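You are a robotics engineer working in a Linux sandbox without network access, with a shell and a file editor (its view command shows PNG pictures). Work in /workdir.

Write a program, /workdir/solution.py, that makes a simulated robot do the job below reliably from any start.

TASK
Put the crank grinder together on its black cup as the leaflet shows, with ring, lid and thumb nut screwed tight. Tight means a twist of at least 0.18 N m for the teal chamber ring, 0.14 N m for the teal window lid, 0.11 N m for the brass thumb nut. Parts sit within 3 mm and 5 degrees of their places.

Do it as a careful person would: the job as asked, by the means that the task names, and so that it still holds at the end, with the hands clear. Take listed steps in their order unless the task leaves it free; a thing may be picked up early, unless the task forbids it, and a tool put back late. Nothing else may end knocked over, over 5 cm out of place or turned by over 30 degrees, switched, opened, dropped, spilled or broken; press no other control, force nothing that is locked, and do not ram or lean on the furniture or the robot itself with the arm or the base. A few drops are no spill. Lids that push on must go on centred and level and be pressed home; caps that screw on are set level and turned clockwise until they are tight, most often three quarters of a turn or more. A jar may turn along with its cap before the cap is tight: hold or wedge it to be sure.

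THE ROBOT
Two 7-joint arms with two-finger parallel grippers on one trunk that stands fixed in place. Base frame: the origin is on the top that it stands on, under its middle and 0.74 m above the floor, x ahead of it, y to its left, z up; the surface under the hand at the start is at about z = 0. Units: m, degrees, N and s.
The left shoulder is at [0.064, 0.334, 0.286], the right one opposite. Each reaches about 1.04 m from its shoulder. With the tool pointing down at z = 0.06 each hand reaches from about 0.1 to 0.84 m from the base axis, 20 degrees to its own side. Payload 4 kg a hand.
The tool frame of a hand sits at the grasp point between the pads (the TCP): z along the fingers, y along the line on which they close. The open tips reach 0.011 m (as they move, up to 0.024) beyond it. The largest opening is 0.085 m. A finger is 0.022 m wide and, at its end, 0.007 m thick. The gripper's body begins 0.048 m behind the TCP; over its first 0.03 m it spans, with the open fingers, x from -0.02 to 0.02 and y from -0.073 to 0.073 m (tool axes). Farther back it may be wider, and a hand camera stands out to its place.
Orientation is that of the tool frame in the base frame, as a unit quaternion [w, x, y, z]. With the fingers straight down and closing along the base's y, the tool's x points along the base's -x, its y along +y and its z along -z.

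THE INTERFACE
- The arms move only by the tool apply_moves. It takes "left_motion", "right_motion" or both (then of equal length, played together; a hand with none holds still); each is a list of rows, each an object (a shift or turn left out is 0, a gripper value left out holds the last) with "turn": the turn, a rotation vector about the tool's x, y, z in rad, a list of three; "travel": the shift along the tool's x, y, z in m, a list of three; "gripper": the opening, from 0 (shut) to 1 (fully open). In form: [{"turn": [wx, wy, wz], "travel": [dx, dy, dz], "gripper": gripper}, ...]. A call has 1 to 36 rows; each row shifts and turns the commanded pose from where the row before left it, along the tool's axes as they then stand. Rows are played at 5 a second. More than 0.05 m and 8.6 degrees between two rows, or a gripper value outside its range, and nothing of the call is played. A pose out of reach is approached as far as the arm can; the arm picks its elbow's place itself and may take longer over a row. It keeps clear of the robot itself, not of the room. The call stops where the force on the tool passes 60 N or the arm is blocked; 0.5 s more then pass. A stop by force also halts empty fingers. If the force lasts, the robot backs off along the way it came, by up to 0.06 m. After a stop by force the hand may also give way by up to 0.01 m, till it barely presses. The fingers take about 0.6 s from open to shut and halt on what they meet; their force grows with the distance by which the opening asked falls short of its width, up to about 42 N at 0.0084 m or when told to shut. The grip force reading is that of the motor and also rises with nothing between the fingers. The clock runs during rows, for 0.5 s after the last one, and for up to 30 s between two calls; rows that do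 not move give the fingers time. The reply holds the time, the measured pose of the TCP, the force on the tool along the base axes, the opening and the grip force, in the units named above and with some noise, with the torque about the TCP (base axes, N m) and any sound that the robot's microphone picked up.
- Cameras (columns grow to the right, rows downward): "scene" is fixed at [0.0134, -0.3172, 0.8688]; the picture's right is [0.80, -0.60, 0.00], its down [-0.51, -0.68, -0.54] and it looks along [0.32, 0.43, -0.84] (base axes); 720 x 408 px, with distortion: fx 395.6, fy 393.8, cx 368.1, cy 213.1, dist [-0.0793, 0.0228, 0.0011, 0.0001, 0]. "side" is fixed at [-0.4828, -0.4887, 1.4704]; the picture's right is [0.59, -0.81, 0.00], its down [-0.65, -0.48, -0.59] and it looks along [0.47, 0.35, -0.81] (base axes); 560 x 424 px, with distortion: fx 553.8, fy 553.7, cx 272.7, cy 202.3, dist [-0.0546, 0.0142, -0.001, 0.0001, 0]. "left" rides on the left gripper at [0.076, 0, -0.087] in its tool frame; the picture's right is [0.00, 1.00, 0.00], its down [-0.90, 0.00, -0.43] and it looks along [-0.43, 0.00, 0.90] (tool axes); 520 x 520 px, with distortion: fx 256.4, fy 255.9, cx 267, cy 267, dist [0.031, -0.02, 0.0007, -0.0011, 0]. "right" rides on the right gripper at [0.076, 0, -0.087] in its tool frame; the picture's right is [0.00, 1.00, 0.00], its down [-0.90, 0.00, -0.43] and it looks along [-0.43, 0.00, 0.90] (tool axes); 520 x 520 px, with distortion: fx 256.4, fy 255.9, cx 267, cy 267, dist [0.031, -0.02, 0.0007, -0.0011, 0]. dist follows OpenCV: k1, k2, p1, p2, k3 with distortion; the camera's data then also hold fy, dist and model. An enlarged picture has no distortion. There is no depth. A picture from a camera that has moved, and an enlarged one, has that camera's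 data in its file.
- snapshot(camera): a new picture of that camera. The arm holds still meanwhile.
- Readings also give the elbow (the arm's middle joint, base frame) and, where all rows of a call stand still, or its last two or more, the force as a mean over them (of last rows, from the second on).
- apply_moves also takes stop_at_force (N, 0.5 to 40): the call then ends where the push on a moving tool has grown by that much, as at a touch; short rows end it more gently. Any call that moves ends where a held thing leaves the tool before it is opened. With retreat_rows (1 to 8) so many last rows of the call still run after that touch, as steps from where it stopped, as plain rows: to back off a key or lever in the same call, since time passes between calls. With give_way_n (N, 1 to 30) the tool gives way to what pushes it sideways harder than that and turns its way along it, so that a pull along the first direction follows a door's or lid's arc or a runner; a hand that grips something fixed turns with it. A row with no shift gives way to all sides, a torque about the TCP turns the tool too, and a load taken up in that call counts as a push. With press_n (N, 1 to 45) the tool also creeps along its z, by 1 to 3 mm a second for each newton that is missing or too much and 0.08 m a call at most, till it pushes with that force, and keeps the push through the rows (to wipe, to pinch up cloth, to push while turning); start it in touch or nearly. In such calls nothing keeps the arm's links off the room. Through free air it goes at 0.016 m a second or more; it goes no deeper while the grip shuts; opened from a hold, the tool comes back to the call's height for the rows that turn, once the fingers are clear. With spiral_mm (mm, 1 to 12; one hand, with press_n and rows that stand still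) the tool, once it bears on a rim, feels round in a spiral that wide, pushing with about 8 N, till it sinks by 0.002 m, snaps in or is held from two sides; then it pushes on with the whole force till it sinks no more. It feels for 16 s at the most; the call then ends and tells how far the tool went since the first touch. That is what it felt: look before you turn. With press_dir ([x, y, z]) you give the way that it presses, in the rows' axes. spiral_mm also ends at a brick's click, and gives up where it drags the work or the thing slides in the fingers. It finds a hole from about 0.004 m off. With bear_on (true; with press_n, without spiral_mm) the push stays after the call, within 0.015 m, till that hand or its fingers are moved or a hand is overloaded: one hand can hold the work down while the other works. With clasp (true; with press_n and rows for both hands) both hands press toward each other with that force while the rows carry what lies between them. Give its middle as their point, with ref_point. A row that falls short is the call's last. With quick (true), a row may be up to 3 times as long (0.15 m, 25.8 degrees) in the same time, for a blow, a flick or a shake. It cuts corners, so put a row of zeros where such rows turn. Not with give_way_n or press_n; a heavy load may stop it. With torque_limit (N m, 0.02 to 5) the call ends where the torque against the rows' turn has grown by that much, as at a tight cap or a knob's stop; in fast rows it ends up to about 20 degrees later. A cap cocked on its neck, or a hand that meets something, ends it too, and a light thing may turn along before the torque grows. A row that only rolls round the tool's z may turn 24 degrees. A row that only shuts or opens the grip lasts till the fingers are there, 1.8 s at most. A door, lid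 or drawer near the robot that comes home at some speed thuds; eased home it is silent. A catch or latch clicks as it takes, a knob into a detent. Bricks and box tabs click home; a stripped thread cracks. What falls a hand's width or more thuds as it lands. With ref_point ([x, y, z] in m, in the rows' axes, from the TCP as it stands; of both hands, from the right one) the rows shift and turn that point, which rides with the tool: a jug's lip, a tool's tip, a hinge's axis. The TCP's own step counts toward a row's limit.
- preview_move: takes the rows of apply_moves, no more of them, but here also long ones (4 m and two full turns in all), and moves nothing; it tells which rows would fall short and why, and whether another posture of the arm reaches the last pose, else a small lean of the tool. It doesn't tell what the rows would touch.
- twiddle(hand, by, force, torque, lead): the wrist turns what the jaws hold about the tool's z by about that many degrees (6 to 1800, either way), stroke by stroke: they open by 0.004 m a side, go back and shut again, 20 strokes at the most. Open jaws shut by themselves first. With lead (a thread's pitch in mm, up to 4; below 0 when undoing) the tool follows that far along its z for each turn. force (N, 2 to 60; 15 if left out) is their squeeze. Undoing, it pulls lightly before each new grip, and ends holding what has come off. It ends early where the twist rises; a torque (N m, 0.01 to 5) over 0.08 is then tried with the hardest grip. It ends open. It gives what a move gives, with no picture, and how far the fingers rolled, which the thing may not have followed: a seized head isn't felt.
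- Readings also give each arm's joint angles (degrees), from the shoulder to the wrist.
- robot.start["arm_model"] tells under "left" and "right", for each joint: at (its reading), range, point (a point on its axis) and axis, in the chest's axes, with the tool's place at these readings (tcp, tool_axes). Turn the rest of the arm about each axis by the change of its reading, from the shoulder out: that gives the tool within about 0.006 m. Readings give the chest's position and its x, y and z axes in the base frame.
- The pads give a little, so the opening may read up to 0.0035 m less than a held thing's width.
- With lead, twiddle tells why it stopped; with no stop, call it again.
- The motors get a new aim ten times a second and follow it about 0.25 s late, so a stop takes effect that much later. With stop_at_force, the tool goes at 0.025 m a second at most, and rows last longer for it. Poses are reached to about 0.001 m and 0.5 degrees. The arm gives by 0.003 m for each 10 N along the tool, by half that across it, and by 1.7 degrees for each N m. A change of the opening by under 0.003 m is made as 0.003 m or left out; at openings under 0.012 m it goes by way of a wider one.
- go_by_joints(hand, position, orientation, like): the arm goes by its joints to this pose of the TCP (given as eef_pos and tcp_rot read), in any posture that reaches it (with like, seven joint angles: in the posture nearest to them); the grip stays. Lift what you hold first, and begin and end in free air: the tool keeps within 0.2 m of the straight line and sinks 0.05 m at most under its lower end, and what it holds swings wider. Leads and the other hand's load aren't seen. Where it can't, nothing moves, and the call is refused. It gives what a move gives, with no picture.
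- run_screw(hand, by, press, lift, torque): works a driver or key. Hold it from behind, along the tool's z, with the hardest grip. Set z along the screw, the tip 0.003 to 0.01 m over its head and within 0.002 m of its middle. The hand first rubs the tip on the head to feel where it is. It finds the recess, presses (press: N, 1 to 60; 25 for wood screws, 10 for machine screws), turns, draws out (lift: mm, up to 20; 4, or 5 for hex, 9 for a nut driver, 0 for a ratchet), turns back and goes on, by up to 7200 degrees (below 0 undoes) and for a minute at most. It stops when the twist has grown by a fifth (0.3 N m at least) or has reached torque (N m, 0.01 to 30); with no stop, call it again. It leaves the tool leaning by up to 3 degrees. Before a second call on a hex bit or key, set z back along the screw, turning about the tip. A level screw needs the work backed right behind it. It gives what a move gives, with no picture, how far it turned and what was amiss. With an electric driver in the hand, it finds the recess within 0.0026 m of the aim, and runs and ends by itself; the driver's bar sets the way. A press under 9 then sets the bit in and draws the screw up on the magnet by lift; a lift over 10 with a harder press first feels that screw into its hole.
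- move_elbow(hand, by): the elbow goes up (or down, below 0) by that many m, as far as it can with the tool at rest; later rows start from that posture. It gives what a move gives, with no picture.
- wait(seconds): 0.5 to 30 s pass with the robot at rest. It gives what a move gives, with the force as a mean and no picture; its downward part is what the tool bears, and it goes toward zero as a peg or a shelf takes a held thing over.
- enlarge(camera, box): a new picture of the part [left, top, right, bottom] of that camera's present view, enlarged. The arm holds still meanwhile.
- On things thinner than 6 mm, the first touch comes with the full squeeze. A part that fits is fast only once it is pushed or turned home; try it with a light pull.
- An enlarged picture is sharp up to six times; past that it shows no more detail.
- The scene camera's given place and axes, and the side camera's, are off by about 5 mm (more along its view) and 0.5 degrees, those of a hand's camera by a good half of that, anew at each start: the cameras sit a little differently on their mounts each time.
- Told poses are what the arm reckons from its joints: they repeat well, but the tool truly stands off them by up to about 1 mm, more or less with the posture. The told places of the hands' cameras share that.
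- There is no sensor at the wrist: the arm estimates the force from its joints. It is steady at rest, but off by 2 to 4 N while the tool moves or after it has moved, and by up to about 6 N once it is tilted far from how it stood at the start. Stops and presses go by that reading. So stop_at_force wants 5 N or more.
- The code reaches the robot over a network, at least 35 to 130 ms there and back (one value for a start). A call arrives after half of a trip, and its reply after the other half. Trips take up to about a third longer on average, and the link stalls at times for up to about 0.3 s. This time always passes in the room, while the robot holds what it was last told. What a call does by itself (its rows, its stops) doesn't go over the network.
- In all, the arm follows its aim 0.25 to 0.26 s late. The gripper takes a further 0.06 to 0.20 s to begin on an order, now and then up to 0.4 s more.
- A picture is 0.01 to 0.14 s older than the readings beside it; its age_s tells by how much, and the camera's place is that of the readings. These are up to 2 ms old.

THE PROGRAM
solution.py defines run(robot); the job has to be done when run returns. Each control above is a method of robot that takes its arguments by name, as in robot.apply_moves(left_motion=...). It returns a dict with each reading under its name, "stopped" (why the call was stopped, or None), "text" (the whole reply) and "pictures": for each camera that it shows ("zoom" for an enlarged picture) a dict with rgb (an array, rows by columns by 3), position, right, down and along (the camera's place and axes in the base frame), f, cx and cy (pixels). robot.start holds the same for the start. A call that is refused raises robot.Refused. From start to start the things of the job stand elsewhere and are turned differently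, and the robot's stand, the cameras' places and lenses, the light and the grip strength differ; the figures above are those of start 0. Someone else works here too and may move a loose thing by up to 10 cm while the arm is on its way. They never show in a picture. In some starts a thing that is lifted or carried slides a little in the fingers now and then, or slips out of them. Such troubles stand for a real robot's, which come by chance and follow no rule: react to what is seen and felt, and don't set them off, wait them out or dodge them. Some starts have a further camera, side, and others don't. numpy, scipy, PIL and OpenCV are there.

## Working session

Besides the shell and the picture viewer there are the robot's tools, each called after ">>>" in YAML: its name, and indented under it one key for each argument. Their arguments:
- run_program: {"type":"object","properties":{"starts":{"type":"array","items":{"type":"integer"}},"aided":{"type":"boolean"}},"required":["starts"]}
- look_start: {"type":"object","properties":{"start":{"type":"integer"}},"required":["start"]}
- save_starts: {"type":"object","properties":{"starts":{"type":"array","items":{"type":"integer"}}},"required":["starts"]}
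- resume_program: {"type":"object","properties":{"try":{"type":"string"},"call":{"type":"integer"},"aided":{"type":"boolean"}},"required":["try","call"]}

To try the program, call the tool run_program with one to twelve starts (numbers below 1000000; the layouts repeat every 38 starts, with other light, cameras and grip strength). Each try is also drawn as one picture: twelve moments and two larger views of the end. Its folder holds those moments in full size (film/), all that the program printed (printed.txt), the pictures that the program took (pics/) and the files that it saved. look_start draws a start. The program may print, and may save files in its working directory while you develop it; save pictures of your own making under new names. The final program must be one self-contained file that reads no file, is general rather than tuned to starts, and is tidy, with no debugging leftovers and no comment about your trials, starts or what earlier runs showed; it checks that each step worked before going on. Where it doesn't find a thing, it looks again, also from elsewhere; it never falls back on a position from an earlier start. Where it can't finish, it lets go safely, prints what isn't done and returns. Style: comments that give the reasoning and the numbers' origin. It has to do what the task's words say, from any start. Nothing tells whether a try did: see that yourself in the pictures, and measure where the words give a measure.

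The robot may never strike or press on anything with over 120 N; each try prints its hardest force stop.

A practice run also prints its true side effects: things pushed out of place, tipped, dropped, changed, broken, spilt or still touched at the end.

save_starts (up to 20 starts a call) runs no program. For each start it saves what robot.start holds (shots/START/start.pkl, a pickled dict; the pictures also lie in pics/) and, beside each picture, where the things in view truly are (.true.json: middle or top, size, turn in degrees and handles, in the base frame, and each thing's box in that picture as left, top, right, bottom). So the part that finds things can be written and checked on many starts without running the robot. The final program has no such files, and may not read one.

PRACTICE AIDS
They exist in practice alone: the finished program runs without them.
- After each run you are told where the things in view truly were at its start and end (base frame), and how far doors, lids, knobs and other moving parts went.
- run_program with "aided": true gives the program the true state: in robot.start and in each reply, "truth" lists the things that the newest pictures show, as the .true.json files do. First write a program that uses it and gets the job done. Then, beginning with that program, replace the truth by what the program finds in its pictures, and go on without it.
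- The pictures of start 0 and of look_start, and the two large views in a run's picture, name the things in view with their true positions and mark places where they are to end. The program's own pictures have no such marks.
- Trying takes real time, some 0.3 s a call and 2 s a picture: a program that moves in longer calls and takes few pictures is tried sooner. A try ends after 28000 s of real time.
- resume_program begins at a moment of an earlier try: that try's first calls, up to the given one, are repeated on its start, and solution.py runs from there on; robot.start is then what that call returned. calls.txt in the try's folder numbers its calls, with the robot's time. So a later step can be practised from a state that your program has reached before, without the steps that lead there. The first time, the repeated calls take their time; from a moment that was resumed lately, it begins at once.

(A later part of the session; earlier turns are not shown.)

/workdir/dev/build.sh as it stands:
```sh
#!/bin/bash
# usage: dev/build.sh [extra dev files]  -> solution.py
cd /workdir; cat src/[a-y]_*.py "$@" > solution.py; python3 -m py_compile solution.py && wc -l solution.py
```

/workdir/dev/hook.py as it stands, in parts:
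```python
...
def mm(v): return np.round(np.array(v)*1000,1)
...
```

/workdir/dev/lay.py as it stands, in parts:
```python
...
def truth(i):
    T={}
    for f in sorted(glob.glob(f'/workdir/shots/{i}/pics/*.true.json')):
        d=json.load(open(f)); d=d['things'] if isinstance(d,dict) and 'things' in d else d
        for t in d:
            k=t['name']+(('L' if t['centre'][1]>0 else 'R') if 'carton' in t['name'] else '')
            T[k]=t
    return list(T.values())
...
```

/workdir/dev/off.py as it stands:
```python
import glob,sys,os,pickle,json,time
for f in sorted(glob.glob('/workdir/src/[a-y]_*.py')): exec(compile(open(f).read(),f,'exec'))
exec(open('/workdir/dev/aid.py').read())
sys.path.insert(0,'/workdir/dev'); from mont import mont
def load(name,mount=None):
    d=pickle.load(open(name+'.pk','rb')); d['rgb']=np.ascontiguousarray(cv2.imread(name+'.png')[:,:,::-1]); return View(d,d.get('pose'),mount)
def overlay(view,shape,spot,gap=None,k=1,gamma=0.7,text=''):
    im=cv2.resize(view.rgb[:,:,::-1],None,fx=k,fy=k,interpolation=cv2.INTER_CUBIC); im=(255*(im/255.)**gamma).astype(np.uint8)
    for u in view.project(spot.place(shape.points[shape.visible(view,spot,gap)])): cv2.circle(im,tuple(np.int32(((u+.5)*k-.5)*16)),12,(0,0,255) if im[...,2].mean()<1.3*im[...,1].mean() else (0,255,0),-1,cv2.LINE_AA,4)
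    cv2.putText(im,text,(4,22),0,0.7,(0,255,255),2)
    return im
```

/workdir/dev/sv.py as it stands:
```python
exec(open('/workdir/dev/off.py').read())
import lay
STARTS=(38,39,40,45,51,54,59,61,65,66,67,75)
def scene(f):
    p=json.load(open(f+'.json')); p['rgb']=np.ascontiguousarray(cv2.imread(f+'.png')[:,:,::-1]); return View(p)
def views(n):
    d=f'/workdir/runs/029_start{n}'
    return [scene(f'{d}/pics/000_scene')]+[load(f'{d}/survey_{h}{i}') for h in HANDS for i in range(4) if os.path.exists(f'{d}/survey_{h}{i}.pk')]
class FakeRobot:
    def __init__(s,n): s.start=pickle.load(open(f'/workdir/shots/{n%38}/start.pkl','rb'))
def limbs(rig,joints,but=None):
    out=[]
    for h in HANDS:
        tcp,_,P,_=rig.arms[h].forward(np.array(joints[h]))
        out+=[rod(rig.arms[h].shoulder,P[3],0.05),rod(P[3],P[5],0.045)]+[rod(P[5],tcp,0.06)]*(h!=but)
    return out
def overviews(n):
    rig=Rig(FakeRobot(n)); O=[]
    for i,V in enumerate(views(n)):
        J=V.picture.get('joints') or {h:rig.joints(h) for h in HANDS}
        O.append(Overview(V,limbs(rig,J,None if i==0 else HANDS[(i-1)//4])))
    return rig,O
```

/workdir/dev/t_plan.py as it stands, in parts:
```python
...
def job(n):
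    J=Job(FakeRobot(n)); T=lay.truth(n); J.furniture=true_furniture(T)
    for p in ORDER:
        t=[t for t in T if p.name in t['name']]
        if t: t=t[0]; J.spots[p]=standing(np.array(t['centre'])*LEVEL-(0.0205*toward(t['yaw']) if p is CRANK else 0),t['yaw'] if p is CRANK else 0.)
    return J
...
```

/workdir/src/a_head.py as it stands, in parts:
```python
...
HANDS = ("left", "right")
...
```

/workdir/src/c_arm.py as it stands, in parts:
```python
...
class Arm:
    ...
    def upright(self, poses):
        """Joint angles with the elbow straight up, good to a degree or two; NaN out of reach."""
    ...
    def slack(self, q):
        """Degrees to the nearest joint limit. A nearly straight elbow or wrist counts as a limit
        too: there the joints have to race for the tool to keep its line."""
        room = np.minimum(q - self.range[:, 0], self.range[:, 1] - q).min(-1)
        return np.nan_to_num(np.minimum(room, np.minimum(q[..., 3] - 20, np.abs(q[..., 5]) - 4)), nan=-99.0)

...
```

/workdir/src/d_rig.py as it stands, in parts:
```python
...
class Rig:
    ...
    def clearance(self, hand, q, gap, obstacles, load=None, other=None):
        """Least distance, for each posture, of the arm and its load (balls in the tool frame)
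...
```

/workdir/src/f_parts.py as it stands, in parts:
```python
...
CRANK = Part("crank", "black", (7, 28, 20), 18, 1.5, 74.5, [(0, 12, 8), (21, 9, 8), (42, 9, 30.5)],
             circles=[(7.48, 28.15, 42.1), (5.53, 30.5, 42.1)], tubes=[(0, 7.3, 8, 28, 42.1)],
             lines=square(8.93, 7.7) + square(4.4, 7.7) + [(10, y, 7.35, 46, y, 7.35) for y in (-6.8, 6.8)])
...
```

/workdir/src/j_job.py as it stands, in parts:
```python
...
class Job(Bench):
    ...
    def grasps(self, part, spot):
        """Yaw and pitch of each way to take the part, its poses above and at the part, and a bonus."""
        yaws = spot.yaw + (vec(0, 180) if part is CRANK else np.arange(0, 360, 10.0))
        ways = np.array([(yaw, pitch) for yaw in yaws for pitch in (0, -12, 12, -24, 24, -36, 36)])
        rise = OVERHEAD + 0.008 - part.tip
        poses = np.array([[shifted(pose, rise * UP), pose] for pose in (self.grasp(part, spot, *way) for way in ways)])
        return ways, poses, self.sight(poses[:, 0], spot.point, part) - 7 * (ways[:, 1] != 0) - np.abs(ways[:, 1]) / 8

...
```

```bash
cd /workdir && cat runs/033_start4/printed.txt | cut -c1-260; cat dev/aid.py; cat dev/t_plan.py
```

```text
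[566] ## tighten ['lid'] call 342
[580]   go left [  0.396  -0.041   0.072 -69.874 -75.317 -27.584] q [   0   80  -23  135 -129   79 -139] miss [0. 0. 0.]
[584]   go right [  0.416  -0.104   0.124 -30.128  -0.17   -0.191] q [ 11  32 -31 106  22  48 -83] miss [-0.1  0.2  0. ]
[584]  fit v345_lid r su 0.89 at [ 416.7 -104.9   44.7] tilt 0.0 true-err [ 0.7  0.1 -0.3] t0
[590]   gap right 55.7 N 25.9 True miss [-0.  -0.1  0.2]
[590]   top height -0.1 lid(0.417, -0.105, 0.056)y-58t0z0.045 cup(0.417, -0.105, 0.011)y40t0z0.0
[591]  fit v346_lid r su 0.86 at [ 417.5 -104.9   75.6] tilt 0.1 true-err [0.5 0.1 0.6] t0
[595]   gap left 56.0 N 26.0 True miss [-0.2  0.3 -0.5]
[611]   wind 0.48 base 1.23 -0.20 0.21 
     holder 0.16 0.20 0.19 0.23 -0.00 -0.06 0.03 -0.09 -0.04 -0.10 -0.15 0.30 0.31 0.33 
     turner 0.18 0.32 0.33 0.43 0.20 0.09 0.19 0.11 0.15 0.17 0.05 0.44 0.42 0.48 
     lag 0.06 0.28 0.11 0.33 0.16 -0.31 0.13 0.28 0.28 0.18 0.38 0.38 0.59 0.13 0.08 | h -0.42 
     gaps 55.7 55.7 55.7 55.7 55.7 55.7 55.7 55.7 55.7 55.7 55.7 55.7 55.7 55.7 55.7 | h 56.0 55.0
[611]   truth cup(0.417, -0.105, 0.041)y34t0z0.03 ring(0.417, -0.105, 0.063)y56t0z0.046 lid(0.417, -0.104, 0.086)y-86t0z0.075
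[614]  fit v347_lid r su 0.87 at [ 417.3 -104.5   74.9] tilt 0.4 true-err [ 0.3  0.5 -0.1] t0
[616]   lower from [-0.4 -0.4  8.5] miss [-0.4 -0.6  0.5]
[618]    stopped: stopped in row 7 (right hand): the force on the tool changed by as much as was asked; the commanded pose now l
[618]   lowered [ 0.4  0.1 -0.3] F [-0.5, -0.3, -3.4]
[622]  fit v348_lid r su 0.89 at [ 417.7 -105.2   44.7] tilt 0.3 true-err [ 0.7 -0.2 -0.3] t0
[636] ## put_on ['crank'] call 391
[636] # pick ['crank']
[640]   go right [ 0.402  0.06   0.081 20.733  0.113  0.021] q [ 30  47 -33  88  30  53 -51] miss [0.2 0.1 0.1]
[640]  fit v349_crank r su 0.92 at [401.6  59.   -0.1] tilt 0.0 true-err [ 0.7 -0.6 -0.1] t0 dyaw -0.1
[647]   gap right 17.9 N 26.3 True miss [ 0.7  0.1 -0.4]
[654]   go right [  0.526  -0.162   0.074 151.872  -0.194   0.167] q [-14  59 -64  93  57  66  87] miss [ 0.2 -0.1  0. ]
[657]  fit v350_lid r su 0.85 at [ 417.4 -105.1   44.6] tilt 0.0 true-err [ 0.4 -0.1 -0.4] t0
[657]  fit v351_crank r su 0.93 at [ 480.5 -137.4  106.1] tilt 0.4 true-err [ 0.2 -0.   0.1] t0 dyaw 0.3
[660]   lower from [ 0.5  0.2 24.8] miss [0.6 0.2 0.3]
[664]   lowered [ 1.1 -0.1 -0.1] F [0.1, -2.4, 3.4]
[668]  fit v352_crank r su 0.92 at [ 418.7 -105.3   75.6] tilt 7.5 true-err [ 1.7 -0.7  6.6] t7 dyaw -0.0
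[668] ## put_on ['nut'] call 411
[668] # pick ['nut']
[674]   go right [ 0.376  0.167  0.079 80.183 -0.249 -0.06 ] q [ 38  58 -44  71  40  66  -3] miss [ 0.  -0.  -0.4]
[674]  fit v353_nut r su 0.87 at [375.8 166.3   0.1] tilt 0.0 true-err [-0.2 -0.7  0.1] t0
[680]   gap right 19.8 N 25.4 True miss [ 0.2 -0.7 -0.6]
[686]   go right [  0.489  -0.143   0.075 151.761   0.445   0.361] q [-12  57 -63  99  56  63  82] miss [0. 0. 0.]
[688]  fit v354_lid r su 0.63 at [ 417.5 -105.    44.6] tilt 0.0 true-err [ 0.5 -0.  -0.4] t0
[688]  fit v355_nut r su 0.90 at [ 481.  -138.6  116.7] tilt 0.4 true-err [-0.  -0.6 -0.3] t0
[692]   lower from [ 0.  -0.4 21.6] miss [ 0.1 -0.2  0. ]
[696]    stopped: stopped in row 16 (right hand): the force on the tool changed by as much as was asked; the commanded pose now 
[696]   lowered [ 0.6 -0.4 -0. ] F [-0.5, -2.0, -0.4]
[705] ## run_down ['right', 'nut'] call 430
[711]  fit v356_nut r su 0.96 at [ 417.9 -105.9   87.4] tilt 0.0 true-err [-0.1 -0.9 -0.6] t0
[714]   gap right 19.2 N 26.1 True miss [-0.5  0.1  0.2]
[714]   top height 5.1 nut(0.418, -0.106, 0.094)y127t0z0.088 crank(0.397, -0.099, 0.087)y165t7z0.069 rotor(0.418, -0.106, 0.073)y75t0z0.052
[731]  fit v357_nut r su 0.93 at [ 418.4 -106.1   86.8] tilt 0.0 true-err [ 0.4 -0.1 -0.2] t0
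[735]   gap right 19.8 N 26.1 True miss [-0.5 -0.   0. ]
[735]   top height 4.5 nut(0.418, -0.106, 0.093)y-153t0z0.087 crank(0.397, -0.099, 0.087)y164t7z0.069 rotor(0.418, -0.106, 0.073)y74t0z0.052
[751]  fit v358_nut r su 0.92 at [ 418.  -106.    86.3] tilt 0.0 true-err [ 0.  -0.   0.3] t0
[756]   gap right 19.8 N 25.8 True miss [-0.2  0.5 -0.1]
[756]   top height 4.0 nut(0.418, -0.105, 0.092)y-66t0z0.086 crank(0.397, -0.098, 0.087)y162t7z0.069 rotor(0.418, -0.105, 0.073)y72t0z0.052
[772]  fit v359_nut r su 0.92 at [ 418.2 -106.3   85.5] tilt 0.0 true-err [ 0.2 -0.3  0.5] t0
[776]   gap right 19.5 N 26.0 True miss [-0.1  0.3 -0. ]
[776]   top height 3.2 nut(0.418, -0.106, 0.091)y15t0z0.085 crank(0.397, -0.099, 0.087)y161t7z0.069 rotor(0.418, -0.106, 0.073)y71t0z0.052
[793]  fit v360_nut r su 0.93 at [ 417.9 -106.3   85.2] tilt 0.0 true-err [-0.1 -0.3  1.2] t0
[797]   gap right 19.5 N 25.9 True miss [-0.3  0.3  0.2]
[797]   top height 2.9 nut(0.418, -0.106, 0.09)y93t0z0.084 crank(0.398, -0.098, 0.087)y160t7z0.069 rotor(0.418, -0.106, 0.073)y70t0z0.052
[813]  fit v361_nut r su 0.91 at [ 418.6 -106.1   83.7] tilt 0.0 true-err [ 0.6 -1.1 -0.3] t0
[817]   gap right 19.8 N 25.9 True miss [-0.2  0.2 -0.3]
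[817]   top height 1.4 nut(0.418, -0.106, 0.09)y175t0z0.084 crank(0.398, -0.098, 0.088)y158t6z0.07 rotor(0.418, -0.106, 0.073)y69t0z0.052
[833]  fit v362_nut r su 0.90 at [ 418.3 -106.1   82.9] tilt 0.0 true-err [ 0.3 -0.1 -0.1] t0
[837]   gap right 19.8 N 25.5 True miss [0.2 0.1 0.4]
[837]   top height 0.6 nut(0.418, -0.106, 0.089)y-104t0z0.083 crank(0.399, -0.097, 0.089)y155t2z0.072 rotor(0.418, -0.106, 0.073)y68t0z0.052
[854]  fit v363_nut r su 0.89 at [ 418.6 -106.8   82.5] tilt 0.0 true-err [ 0.6 -0.8  0.5] t0
[858]   gap right 19.2 N 26.2 True miss [-0.3  0.1  0.3]
[858]   top height 0.2 nut(0.418, -0.106, 0.088)y-24t0z0.082 crank(0.413, -0.086, 0.089)y103t0z0.074 rotor(0.418, -0.106, 0.073)y18t0z0.052
[874]  fit v364_nut r su 0.92 at [ 418.9 -106.8   82.3] tilt 0.0 true-err [-0.1 -0.8  0.3] t0
[878]   gap right 19.5 N 25.9 True miss [0.1 0.5 0.3]
[878]   top height 0.0 nut(0.419, -0.106, 0.088)y60t0z0.082 crank(0.398, -0.11, 0.089)y-168t0z0.074 rotor(0.419, -0.106, 0.073)y107t0z0.052
[891] ## tighten_nut [] call 531
[905]   go left [  0.38    0.002   0.101 -70.137 -79.801 -28.961] q [  -8   81  -19  140 -117   83 -136] miss [ 0.2 -0.1  0. ]
[910]   go right [  0.419  -0.106   0.135 -30.128   0.221  -0.06 ] q [  6  33 -39 105  26  51 -86] miss [-0.2  0.2  0.1]
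[910]  fit v367_lid r su 0.61 at [ 419.3 -106.2   44.8] tilt 0.0 true-err [ 0.3 -0.2 -0.2] t0
[910]  fit v368_crank r su 0.72 at [ 419.2 -107.6   73.5] tilt 1.5 true-err [ 0.1 -0.8 -0.5] t0 dyaw 0.1
[915]  fit v369_nut r su 0.86 at [ 418.6 -107.3   82. ] tilt 0.0 true-err [-0.4 -0.3 -0. ] t0
[920]   gap right 19.8 N 26.2 True miss [-0.1  0.1  0.4]
[920]   top height -0.3 nut(0.418, -0.107, 0.088)y149t0z0.082 crank(0.422, -0.127, 0.089)y-79t0z0.074 rotor(0.418, -0.107, 0.073)y-163t0z0.052
[930]  fit v370_lid r su 0.73 at [ 419.4 -106.3   44.8] tilt 0.0 true-err [ 0.4 -0.3 -0.2] t0
[930]  fit v371_crank r su 0.61 at [ 419.2 -106.2   74. ] tilt 1.3 true-err [ 1.7  0.8 -0. ] t0 dyaw 1.8
[934]  fit v372_nut r su 0.78 at [ 418.  -106.7   81.7] tilt 0.0 true-err [-0.   0.3 -0.3] t0
[938]   gap right 19.5 N 25.8 True miss [-0.1 -0.   0.1]
[938]   top height -0.6 nut(0.418, -0.107, 0.088)y-8t0z0.082 crank(0.406, -0.09, 0.089)y124t0z0.074 rotor(0.418, -0.107, 0.073)y40t0z0.052
[944]  fit v373_lid r su 0.64 at [ 418.5 -106.4   44.5] tilt 0.0 true-err [-0.5 -0.4 -0.5] t0
[944]  fit v374_crank r su 0.70 at [ 417.5 -106.1   73.3] tilt 1.0 true-err [-0.8  1.  -0.7] t0 dyaw -0.6
[949]   gap left 14.7 N 25.4 True miss [0.2 0.  0.1]
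[951]  fit v375_nut r su 0.81 at [ 418.6 -107.    83. ] tilt 0.0 true-err [0.6 0.  1. ] t0
[956]   gap right 19.8 N 25.3 True miss [-0.3  0.1 -0.1]
[956]   top height 0.7 nut(0.418, -0.107, 0.088)y-23t0z0.082 crank(0.411, -0.087, 0.089)y110t0z0.074 rotor(0.418, -0.107, 0.073)y25t0z0.052
[972]   wind 0.131 base 1.25 0.01 0.21 
     holder -0.04 0.00 0.02 0.03 0.04 0.07 0.08 0.07 0.05 
     turner 0.09 0.08 0.13 0.13 0.09 0.13 0.13 0.13 0.12 
     lag 0.22 0.30 0.23 0.51 0.20 0.43 0.28 0.15 0.21 0.18 | h 0.22 
     gaps 19.2 19.2 19.5 19.5 19.5 19.5 19.5 19.5 19.8 19.8 | h 19.2 19.8
     byforce 0.02 0.05 0.08 0.09 0.10 0.12 0.13 0.12 0.11
[972]   truth nut(0.417, -0.106, 0.088)y-61t0z0.082 crank(0.416, -0.085, 0.089)y95t0z0.074 rotor(0.417, -0.106, 0.073)y10t0z0.052
[976]  fit v376_nut r su 0.91 at [ 417.6 -105.9   82.9] tilt 0.0 true-err [0.6 0.1 0.9] t0
[980]   gap right 19.8 N 25.9 True miss [-0.1  0.3  0. ]
[980]   top height 0.6 nut(0.417, -0.105, 0.088)y-58t0z0.082 crank(0.414, -0.085, 0.089)y98t0z0.074 rotor(0.417, -0.105, 0.073)y13t0z0.052
[990]   wind 0.119 base 1.38 -0.14 0.23 
     holder -0.08 -0.10 -0.12 -0.12 -0.15 -0.09 -0.10 -0.17 -0.20 
     turner 0.15 0.09 0.05 0.14 0.22 0.25 0.33 0.25 0.10 
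     lag -0.23 0.05 0.15 0.03 0.04 0.31 0.52 0.58 0.23 -0.06 | h 0.22 
     gaps 19.8 19.8 19.8 19.5 19.2 19.5 19.5 19.5 19.8 19.5 | h 19.2 19.5
     byforce 0.06 0.06 0.00 0.03 0.07 0.11 0.12 0.07 0.01
[990]   truth nut(0.417, -0.105, 0.088)y-64t0z0.082 crank(0.415, -0.085, 0.089)y97t0z0.074 rotor(0.417, -0.105, 0.073)y11t0z0.052
[994]  fit v377_nut r su 0.93 at [ 417.9 -105.7   82.5] tilt 0.0 true-err [ 0.9 -0.7  0.5] t0
[998]   gap right 19.8 N 25.5 True miss [ 0.4  0.2 -0.5]
[998]   top height 0.2 nut(0.418, -0.105, 0.088)y-62t0z0.082 crank(0.415, -0.085, 0.089)y98t0z0.074 rotor(0.418, -0.105, 0.073)y12t0z0.052
[1008]   wind 0.193 base 1.18 -0.05 0.18 
     holder -0.10 -0.09 -0.08 0.10 0.16 0.21 0.26 0.23 0.16 
     turner 0.14 0.26 0.10 -0.05 0.14 0.16 0.18 0.25 0.19 
     lag -0.17 0.27 0.28 0.25 -0.06 0.37 0.42 0.40 0.29 0.25 | h 0.12 
     gaps 19.8 19.8 19.8 19.8 19.5 19.2 19.5 19.5 19.8 19.8 | h 19.2 19.8
     byforce 0.07 0.09 0.07 0.05 0.10 0.15 0.19 0.18 0.11
[1008]   truth nut(0.417, -0.104, 0.088)y-69t1z0.082 crank(0.415, -0.084, 0.089)y95t1z0.074 rotor(0.417, -0.104, 0.073)y9t1z0.052
[1013]  fit v378_nut r su 0.92 at [ 417.8 -104.9   83. ] tilt 0.0 true-err [0.8 0.1 1. ] t0
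[1017]   gap right 19.5 N 26.2 True miss [-0.1  0.2 -0.1]
[1017]   top height 0.7 nut(0.418, -0.104, 0.088)y-66t1z0.082 crank(0.415, -0.084, 0.089)y98t1z0.074 rotor(0.418, -0.104, 0.073)y12t1z0.052
[1027]   wind 0.157 base 1.29 -0.12 0.20 
     holder 0.00 0.03 -0.00 0.01 -0.01 0.02 0.05 0.03 0.03 
     turner 0.19 0.22 0.36 0.13 0.13 0.35 0.21 0.28 0.21 
     lag -0.14 0.55 0.40 0.29 0.13 0.08 0.46 0.35 0.32 0.45 | h 0.22 
     gaps 19.5 19.5 19.8 19.8 19.5 19.5 19.2 19.5 19.5 19.8 | h 19.2 19.8
     byforce 0.08 0.12 0.08 0.04 0.04 0.09 0.12 0.16 0.12
[1027]   truth nut(0.416, -0.103, 0.089)y-73t1z0.082 crank(0.415, -0.082, 0.089)y93t1z0.074 rotor(0.416, -0.103, 0.073)y6t1z0.052
[1034]  fit v379_nut r su 0.91 at [ 417.2 -103.6   82.6] tilt 0.9 true-err [0.2 0.4 0.6] t0
[1034]  fit v380_crank r su 0.64 at [ 416.6 -105.1   75.7] tilt 2.0 true-err [-0.2 -1.8  1.7] t0 dyaw -2.1

import pickle, time
np.set_printoptions(precision=4, suppress=True, linewidth=170)
def thing(T,n): return [t for t in T if n in t['name']][0]
NAMES=['cup','screen','ring','plate','rotor','lid','crank','nut']
def true_furniture(T):
    out=[]
    for t in T:
        c=np.array(t['centre'])
        if t['name']=='leaflet': out.append(easel(c*[1,1,0]-0.099*toward(t['yaw']+90.),t['yaw']+90.))
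        if 'carton' in t['name']: out.append(block(c,float(t['yaw']),t['size']))
    return out
def dump(pic,name,**extra):
    cv2.imwrite(name+'.png',pic['rgb'][:,:,::-1]); d={k:v for k,v in pic.items() if k!='rgb'}; d.update(extra); pickle.dump(d,open(name+'.pk','wb'))
exec(open('/workdir/dev/sv.py').read())
def job(n):
    J=Job(FakeRobot(n)); T=lay.truth(n); J.furniture=true_furniture(T)
    for p in ORDER:
        t=[t for t in T if p.name in t['name']]
        if t: t=t[0]; J.spots[p]=standing(np.array(t['centre'])*LEVEL-(0.0205*toward(t['yaw']) if p is CRANK else 0),t['yaw'] if p is CRANK else 0.)
    return J
if __name__=='__main__':
  for n in ([int(a) for a in sys.argv[1:]] or range(38)):
    J=job(n); t0=time.time(); s=f'{n} '
    if CUP not in J.spots: print(n,'no cup'); continue
    site=J.choose_site(); s+=f'cup {J.site[:2].round(2)} {J.rate_site(J.site):.1f} -> {site[:2].round(2)} {J.rate_site(site):.1f} ({time.time()-t0:.1f}s)'
    for p in ORDER:
        if p not in J.spots: s+=f' {p.name}:?'; continue
        if p is not CUP: J.spots[CUP]=standing(site); J.built=[q for q in ORDER[:ORDER.index(p)]]
        for q in J.built: J.spots[q]=standing(site+q.seat*UP)
        ways,poses,bonus=J.grasps(p,J.spots[p]); m=np.array([J.rig.rate(h,poses,p.width+.018,J.obstacles(J.others(p))) for h in HANDS]); tot=m+bonus; i,j=np.unravel_index(tot.argmax(),m.shape)
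        if ways[j,1] or tot[i,j]<9: s+=f' {p.name}:{"LR"[i]}{ways[j,1]:.0f}/{m[i,j]:.1f}/{tot[i,j]:.1f}'
    print(s)
```

```bash
cd /workdir && ls runs | tr '\n' ' '; grep -i -h "grip" runs/029_start*/printed.txt | head -20; cat runs/033_start4/*.txt | grep -v "^\[" | tail -5 | cut -c1-300; ls runs/033_start4 | head -30
```

```text
003_start0 004_start0 005_start0 006_start0 007_start0 008_start18 008_start4 008_start9 009_start4 010_start4 011_start4 012_start4 013_start4 014_start4 015_start4 016_start4 017_start4 018_start4 019_start4 020_start4 021_start4 022_start4 023_start4 024_start4 025_start4 026_start4 027_start4 028_start4 029_start38 029_start39 029_start40 029_start45 029_start51 029_start54 029_start59 029_start61 029_start65 029_start66 029_start67 029_start75 030_start4 031_start4 032_start4 033_start4 grip 27.2 err [0.36 0.53 0.32 0.05 0.13 0.09] [0.8 1.1 0.7 0.1 0.3 0.2] [ 0.8 -0.9  0.3  0.   0.2 -0.1] real 28
grip 17.3 err [0.3  0.57 0.42 0.12 0.11 0.13] [0.7 1.5 1.2 0.2 0.3 0.2] [ 0.1 -1.4  0.1  0.2  0.3 -0.2] real 28
grip 23.5 err [0.42 0.65 0.19 0.11 0.14 0.16] [0.8 1.2 0.3 0.2 0.3 0.3] [ 0.3 -1.1 -0.2 -0.1  0.2 -0.2] real 29
grip 17.6 err [0.45 0.27 0.27 0.12 0.09 0.14] [0.8 0.7 0.7 0.2 0.2 0.3] [ 0.7  0.   0.  -0.2  0.1  0.1] real 31
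grip 22.3 err [0.41 0.74 0.3  0.06 0.14 0.11] [0.9 1.7 0.8 0.1 0.3 0.2] [-0.2 -1.7 -0.2  0.   0.2 -0.2] real 29
grip 31.4 err [0.33 0.57 0.29 0.09 0.05 0.08] [0.8 1.2 0.7 0.3 0.1 0.1] [-0.8 -0.   0.4 -0.1 -0.  -0.1] real 30
grip 21.3 err [0.23 0.51 0.29 0.11 0.14 0.12] [0.7 1.6 0.8 0.2 0.2 0.2] [ 0.   0.5 -0.8 -0.2  0.1 -0.1] real 28
grip 31.3 err [0.43 0.7  0.34 0.18 0.13 0.11] [0.9 1.3 0.7 0.5 0.4 0.3] [-0.6  0.1 -0.1 -0.3  0.1  0.1] real 32
grip 35.2 err [0.33 0.51 0.43 0.1  0.09 0.09] [0.9 1.8 1.  0.2 0.2 0.3] [-0.1 -1.8  0.2  0.1  0.1  0.1] real 32
grip 29.7 err [0.4  0.6  0.14 0.1  0.16 0.13] [1.3 1.6 0.5 0.3 0.5 0.3] [ 0.  -1.6 -0.1  0.1  0.5 -0.1] real 31
grip 21.6 err [0.38 0.45 0.33 0.16 0.14 0.12] [0.6 1.5 1.2 0.3 0.4 0.3] [ 0.5 -0.5  0.   0.3  0.2  0.1] real 28
grip 32.4 err [0.42 0.23 1.82 0.07 0.07 0.1 ] [ 1.   0.7 10.1  0.1  0.2  0.2] [ 0.4 -0.1  0.1  0.1  0.1 -0.1] real 20
     holder 0.00 0.03 -0.00 0.01 -0.01 0.02 0.05 0.03 0.03 
     turner 0.19 0.22 0.36 0.13 0.13 0.35 0.21 0.28 0.21 
     lag -0.14 0.55 0.40 0.29 0.13 0.08 0.46 0.35 0.32 0.45 | h 0.22 
     gaps 19.5 19.5 19.8 19.8 19.5 19.5 19.2 19.5 19.5 19.8 | h 19.2 19.8
     byforce 0.08 0.12 0.08 0.04 0.04 0.09 0.12 0.16 0.12
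calls.txt
film
film.png
pics
printed.txt
solution.py
state_342_tighten_lid.pk
state_391_put_on_crank.pk
state_411_put_on_nut.pk
state_430_run_down_nut.pk
state_531_tighten_nut.pk
v343_wide.pk
v343_wide.png
v344_wide.pk
v344_wide.png
v345_lid.pk
v345_lid.png
v346_lid.pk
v346_lid.png
v347_lid.pk
v347_lid.png
v348_lid.pk
v348_lid.png
v349_crank.pk
v349_crank.png
v350_lid.pk
v350_lid.png
v351_crank.pk
v351_crank.png
v352_crank.pk
```

```bash
cd /workdir && grep -l "left the tool" runs/*/printed.txt runs/*/calls.txt; grep -h -B3 -A6 "left the tool" runs/00[3-8]*/printed.txt | cut -c1-330 | head -50
```

```text
runs/004_start0/printed.txt
runs/005_start0/printed.txt
go left t=57.4 err [-1.1     0.3    -0.2574] rot [0.2292 0.     0.1146] F [0.0, -0.1, 0.1] q [79.8, 50.9, 59.5, 119.4, -61.8, 49.2, -162.3]
go left t=58.2 err [1.     0.2    0.1426] rot [-0.3438  0.3438  0.1146] F [-0.9, 0.0, -0.8] q [79.4, 51.2, 59.9, 119.2, -62.4, 50.1, -161.4]
lid gap 0.0553 41.7 [-1.0, -0.1, -0.8] [0.353  0.0762 0.028 ]
STOP stopped in row 2 (left hand): the held thing left the tool; the commanded pose is now the measured one
go left t=61.1 err [-0.4  0.2  0.6] rot [ 0.     -0.4584 -0.1146] F [-1.0, 0.8, -1.7] q [86.4, 45.0, 70.9, 116.7, -51.7, 58.0, -168.8]
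go left t=64.1 err [-0.2    -0.1    -0.2574] rot [ 0.     -0.1621 -0.3242] F [1.0, 1.5, -2.0] q [107.2, 5.4, 71.2, 118.8, -5.9, 59.5, -122.9]
go right t=65.5 err [-0.7     0.2562  0.158 ] rot [-0.0857  0.1802  0.0179] F [-0.5, -1.5, 0.2] q [-16.4, 88.4, -113.9, 139.4, 111.8, 52.7, 134.5]
go left t=67.5 err [-0.1    -0.1    -0.1574] rot [-0.2777  0.0761 -0.0277] F [-0.4, 1.6, 0.7] q [105.9, -35.8, 77.0, 138.5, -1.8, 30.9, -114.2]
go right t=69.2 err [ 0.5    -0.2438  0.358 ] rot [ 0.2063 -0.1117  0.0253] F [0.8, -1.0, 0.4] q [-47.4, 95.5, -123.9, 143.6, 76.6, 50.3, 168.2]
go left t=74.2 err [-0.2 -0.1  0.7] rot [ 0.4584  0.3438 -0.1146] F [-0.1, 1.3, -0.7] q [88.6, 51.6, 79.1, 115.9, -56.8, 66.3, -163.7]
--
     swivel -2.8
go right t=114.2 err [ 59.8814  14.0105 -10.1342] rot [-16.1145 -11.4448  11.4162] F [1.0, -1.6, 1.2] q [-74.6, 53.7, -58.1, 144.9, -60.0, 63.4, 175.2]
     swivel -43.3
STOP stopped in row 9 (left hand): the held thing left the tool; the commanded pose is now the measured one
go left t=116.9 err [-1.1 -0.3 -1.2] rot [ 0.0685 -0.1469 -0.1327] F [0.3, 2.0, 0.3] q [78.4, 29.3, 20.6, 113.8, -15.4, 39.4, -8.1]
     swivel -10.5
go left t=118.4 err [-0.3    -0.1    -0.2574] rot [ 0.1762 -0.1861 -0.1327] F [0.9, 1.3, 1.0] q [74.6, 37.0, 15.9, 116.3, -19.3, 29.2, -4.7]
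     swivel -9.6
go left t=120.8 err [ 1.1 -0.1  0.6] rot [-0.323   0.1176  0.3764] F [0.4, -0.3, -1.8] q [76.9, 29.0, 19.5, 113.7, -15.1, 39.6, -8.4]
     swivel -9.8
```

```bash
cd /workdir && df -h . | tail -1; du -sh runs; cat dev/sv.py dev/lay.py | head -60; dev/build.sh dev/aid.py; time python3 dev/t_plan.py
```

```text
/dev/vda        252G  2.3G   79G   3% /
654M	runs
exec(open('/workdir/dev/off.py').read())
import lay
STARTS=(38,39,40,45,51,54,59,61,65,66,67,75)
def scene(f):
    p=json.load(open(f+'.json')); p['rgb']=np.ascontiguousarray(cv2.imread(f+'.png')[:,:,::-1]); return View(p)
def views(n):
    d=f'/workdir/runs/029_start{n}'
    return [scene(f'{d}/pics/000_scene')]+[load(f'{d}/survey_{h}{i}') for h in HANDS for i in range(4) if os.path.exists(f'{d}/survey_{h}{i}.pk')]
class FakeRobot:
    def __init__(s,n): s.start=pickle.load(open(f'/workdir/shots/{n%38}/start.pkl','rb'))
def limbs(rig,joints,but=None):
    out=[]
    for h in HANDS:
        tcp,_,P,_=rig.arms[h].forward(np.array(joints[h]))
        out+=[rod(rig.arms[h].shoulder,P[3],0.05),rod(P[3],P[5],0.045)]+[rod(P[5],tcp,0.06)]*(h!=but)
    return out
def overviews(n):
    rig=Rig(FakeRobot(n)); O=[]
    for i,V in enumerate(views(n)):
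        J=V.picture.get('joints') or {h:rig.joints(h) for h in HANDS}
        O.append(Overview(V,limbs(rig,J,None if i==0 else HANDS[(i-1)//4])))
    return rig,O
import json,glob,numpy as np,cv2
def truth(i):
    T={}
    for f in sorted(glob.glob(f'/workdir/shots/{i}/pics/*.true.json')):
        d=json.load(open(f)); d=d['things'] if isinstance(d,dict) and 'things' in d else d
        for t in d:
            k=t['name']+(('L' if t['centre'][1]>0 else 'R') if 'carton' in t['name'] else '')
            T[k]=t
    return list(T.values())
if __name__=='__main__':
    im=np.full((900,1100,3),255,np.uint8); P=lambda p:(int(550-p[1]*650),int(700-p[0]*650))
    col={'cup':(0,0,0),'screen':(0,200,255),'ring':(150,150,0),'plate':(0,0,255),'rotor':(200,0,150),'lid':(200,200,0),'crank':(128,128,128),'nut':(0,120,200)}
    for i in range(38):
        T=truth(i); s=''
        for t in T:
            n=t['name'].split()[-1]; c=t['centre']
            if n in col: cv2.circle(im,P(c),5,col[n],-1)
            else:
                a=np.radians(t['yaw']); u=np.array([np.cos(a),np.sin(a)])*t['size'][0]/2; v=np.array([-np.sin(a),np.cos(a)])*t['size'][1]/2; c2=np.array(c[:2])
                cv2.polylines(im,[np.array([P(c2+x*u+y*v) for x,y in((1,1),(1,-1),(-1,-1),(-1,1))])],True,(0,160,0) if n=='leaflet' else (60,120,200),1)
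                s+=f" {n[:4]}({c[0]:.2f},{c[1]:.2f},{t['yaw']:.0f})"
        cup=[t for t in T if 'cup' in t['name']]
        print(i,len(T),cup and cup[0]['centre'][:2],s)
    for c,r in(((0,0),.053),((.06,.33),.05),((.06,-.33),.05)): cv2.circle(im,P(c),int(r*650),(255,0,0),2)
    for x in np.arange(-.2,1.01,.2): cv2.line(im,P((x,.8)),P((x,-.8)),(220,220,220)); cv2.putText(im,f'{x:.1f}',P((x,.83)),0,.4,0)
    for y in np.arange(-.8,.81,.2): cv2.line(im,P((-.2,y)),P((1,y)),(220,220,220)); cv2.putText(im,f'{y:.1f}',P((-.25,y)),0,.4,0)
    cv2.imwrite('/tmp/lay.png',im)
1638 solution.py
0 cup [0.35 0.24] 5.9 -> [ 0.4  -0.02] 9.6 (0.7s)
1 cup [0.2  0.23] -inf -> [ 0.4 -0. ] 9.6 (2.0s) rotor:R-12/13.8/5.3
2 cup [0.13 0.06] -inf -> [ 0.26 -0.06] 4.9 (3.1s) screen:R-24/12.4/2.4
3 cup [0.16 0.24] -inf -> [ 0.22 -0.08] 10.5 (2.0s)
4 cup [ 0.42 -0.1 ] 10.3 -> [ 0.42 -0.1 ] 10.3 (0.3s)
5 cup [ 0.38 -0.18] 8.9 -> [ 0.38 -0.18] 8.9 (0.2s)
6 cup [0.52 0.26] -inf -> [0.34 0.06] 7.6 (3.4s)
7 cup [ 0.42 -0.23] 9.7 -> [ 0.42 -0.23] 9.7 (0.2s) ring:L-12/15.0/6.5
8 cup [0.22 0.03] -inf -> [ 0.34 -0.06] 7.6 (3.3s)
9 cup [ 0.2  -0.01] -inf -> [ 0.22 -0.08] 10.5 (0.5s)
10 cup [0.33 0.13] 1.1 -> [ 0.38 -0.08] 8.5 (3.0s)
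11 cup [ 0.5  -0.15] 10.6 -> [ 0.5  -0.15] 10.6 (0.2s)
12 cup [ 0.42 -0.02] 9.7 -> [ 0.42 -0.02] 9.7 (0.2s)
13 cup [0.16 0.26] -inf -> [ 0.22 -0.08] 10.5 (0.6s) cup:R0/6.8/6.8 screen:R12/15.0/6.5
14 cup [ 0.39 -0.22] 9.5 -> [ 0.39 -0.22] 9.5 (0.2s)
15 cup [0.31 0.15] -inf -> [ 0.18 -0.1 ] 10.8 (1.7s) screen:R12/15.0/6.5
16 cup [0.35 0.24] 4.0 -> [ 0.22 -0.1 ] 9.6 (2.4s) lid:R-36/14.9/3.4 crank:L0/-inf/-inf
17 cup [ 0.38 -0.14] 9.9 -> [ 0.38 -0.14] 9.9 (0.2s) rotor:R12/15.0/6.5
18 cup [0.36 0.06] 7.3 -> [0.36 0.06] 8.6 (3.2s)
19 cup [0.2  0.24] -inf -> [0.34 0.16] 7.8 (3.1s)
20 cup [ 0.45 -0.04] 8.8 -> [ 0.45 -0.04] 8.8 (0.2s)
21 cup [0.32 0.22] -inf -> [0.2  0.08] 9.9 (3.0s) screen:R-36/14.4/2.9
22 cup [0.19 0.11] 10.6 -> [0.19 0.11] 10.6 (0.2s)
23 cup [0.36 0.25] 5.1 -> [ 0.24 -0.12] 10.7 (3.0s) lid:R12/15.0/6.5 crank:L-24/10.1/0.1
24 cup [0.44 0.11] 9.0 -> [0.44 0.11] 9.0 (0.3s) crank:R0/8.5/8.5
25 cup [0.28 0.  ] -inf -> [ 0.22 -0.08] 10.5 (2.9s)
26 cup [0.4  0.01] 9.8 -> [0.4  0.01] 9.8 (0.3s)
27 cup [0.3  0.19] 7.7 -> [0.3  0.19] 7.7 (3.4s) rotor:R-12/11.7/3.2 crank:L-24/9.1/-0.9 nut:L-12/13.6/5.1
28 cup [ 0.34 -0.1 ] 7.2 -> [ 0.44 -0.  ] 9.6 (2.5s) screen:R-24/12.6/2.6 nut:R-12/9.2/0.7
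29 cup [ 0.11 -0.  ] -inf -> [0.42 0.02] 9.7 (2.0s) cup:L-24/14.6/4.6 ring:L24/13.5/3.5 nut:R-36/13.2/1.7
30 cup [ 0.49 -0.02] 10.9 -> [ 0.49 -0.02] 10.9 (0.2s)
31 cup [0.43 0.14] 9.1 -> [0.43 0.14] 9.1 (0.2s)
32 cup [ 0.23 -0.33] -inf -> [ 0.22 -0.08] 10.5 (3.0s)
33 cup [0.32 0.03] 1.1 -> [0.4 0.1] 9.5 (3.0s)
34 cup [0.11 0.21] -inf -> [0.36 0.14] 9.1 (3.2s)
35 cup [0.39 0.25] 8.3 -> [ 0.4 -0. ] 9.6 (1.2s) screen:R-12/13.0/4.5
36 cup [ 0.42 -0.01] 9.9 -> [ 0.42 -0.01] 9.9 (0.3s)
37 cup [ 0.28 -0.18] 4.1 -> [ 0.22 -0.1 ] 11.2 (2.5s)
real	1m14.982s
user	1m12.444s
sys	0m0.258s
```

```bash
cd /workdir && cat > /tmp/t16.py <<'E'
exec(open('/workdir/dev/t_plan.py').read().split("if __name__")[0])
J=job(16)
for p,s in J.spots.items(): print(p.name,s.point[:2],round(s.yaw))
print([(t['name'],t['centre'],t['yaw'],t['size']) for t in lay.truth(16) if 'carton' in t['name'] or 'leaf' in t['name']])
ways,poses,bonus=J.grasps(CRANK,J.spots[CRANK])
for h in HANDS:
    arm=J.rig.arms[h]; q=arm.upright(poses)
    print(h)
    for w,qq,pp in zip(ways,q,poses):
        print(w,qq[1].round(),arm.slack(qq).round(),mm(J.rig.clearance(h,qq,0.036,J.furniture,other=False)) if 0 else (J.rig.clearance(h,qq,0.036,J.furniture,other=False)*1000).round())
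E
python3 /tmp/t16.py
```

```text
cup [0.354 0.24 ] 0
screen [0.275 0.298] 0
ring [0.189 0.103] 0
plate [ 0.315 -0.051] 0
rotor [0.409 0.059] 0
lid [0.155 0.307] 0
crank [ 0.2604 -0.2692] -175
nut [ 0.105 -0.087] 0
[('leaflet', [0.59, 0.175, 0.133], -85.0, [0.42, 0.193, 0.265]), ('stock carton', [0.3, 0.63, 0.045], -93.0, [0.13, 0.2, 0.09]), ('stock carton', [0.3, -0.37, 0.045], -87.0, [0.13, 0.2, 0.09])]
left
[-175.    0.] [ 72.  60.  -0.  62.   0.  59. 103.] [40. 42.] [  0. -26.]
[-175.  -12.] [78. 58. -0. 65. 15. 55. 89.] [44. 45.] [  1. -26.]
[-175.   12.] [ 66.  63.  -0.  55. -12.  66. 115.] [33. 35.] [  1. -26.]
[-175.  -24.] [84. 60. -0. 67. 29. 56. 74.] [46. 47.] [-16. -36.]
[-175.   24.] [ 60.  68.  -0.  47. -22.  77. 122.] [25. 27.] [  0. -29.]
[-175.  -36.] [89. 63. -0. 67. 42. 61. 61.] [46. 47.] [-62. -77.]
[-175.   36.] [ 56.  76.  -0.  35. -31.  89. 125.] [14. 15.] [ -3. -29.]
[5. 0.] [ 72.  60.  -0.  62.  -0.  59. -77.] [40. 42.] [  0. -26.]
[  5. -12.] [ 66.  63.  -0.  55. -12.  66. -65.] [33. 35.] [  1. -26.]
[ 5. 12.] [ 78.  58.  -0.  65.  15.  55. -91.] [44. 45.] [  1. -26.]
[  5. -24.] [ 60.  68.  -0.  47. -22.  77. -58.] [25. 27.] [  0. -29.]
[ 5. 24.] [  84.   60.   -0.   67.   29.   56. -106.] [46. 47.] [-16. -36.]
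[  5. -36.] [ 56.  76.  -0.  35. -31.  89. -55.] [14. 15.] [ -3. -29.]
[ 5. 36.] [  89.   63.   -0.   67.   42.   61. -119.] [46. 47.] [-62. -77.]
right
[-175.    0.] [  17.   30.   -0.  150. -180.    0.  -12.] [-2. -5.] [  1. -26.]
[-175.  -12.] [ 22.  36.  -0. 163. 173.  31. -11.] [-13. -18.] [  1. -26.]
[-175.   12.] [ 14.  33.  -0. 138.  -5.  21. 176.] [ 1. -1.] [  2. -26.]
[-175.  -24.] [  36.   nan   -0.   nan   31.  156. -180.] [-28. -99.] [-15. 237.]
[-175.   24.] [ 12.  38.  -0. 127.  -5.  39. 177.] [-1. -2.] [  1. -28.]
[-175.  -36.] [  79.   nan   -0.   nan   74.  144. -180.] [-99. -99.] [237. 237.]
[-175.   36.] [ 11.  46.  -0. 116.  -5.  54. 178.] [-2. -3.] [ -2. -27.]
[5. 0.] [ 17.  30.  -0. 150. 180.   0. 168.] [-2. -5.] [  1. -26.]
[  5. -12.] [ 14.  33.  -0. 138.  -5.  21.  -4.] [9. 7.] [  2. -26.]
[ 5. 12.] [ 22.  36.  -0. 163. 173.  31. 169.] [-13. -18.] [  1. -26.]
[  5. -24.] [ 12.  38.  -0. 127.  -5.  39.  -3.] [20. 18.] [  1. -28.]
[ 5. 24.] [ 36.  nan  -0.  nan  31. 156.   0.] [-28. -99.] [-15. 237.]
[  5. -36.] [ 11.  46.  -0. 116.  -4.  54.  -2.] [30. 29.] [ -2. -27.]
[ 5. 36.] [ 79.  nan  -0.  nan  74. 144.   0.] [-99. -99.] [237. 237.]
```

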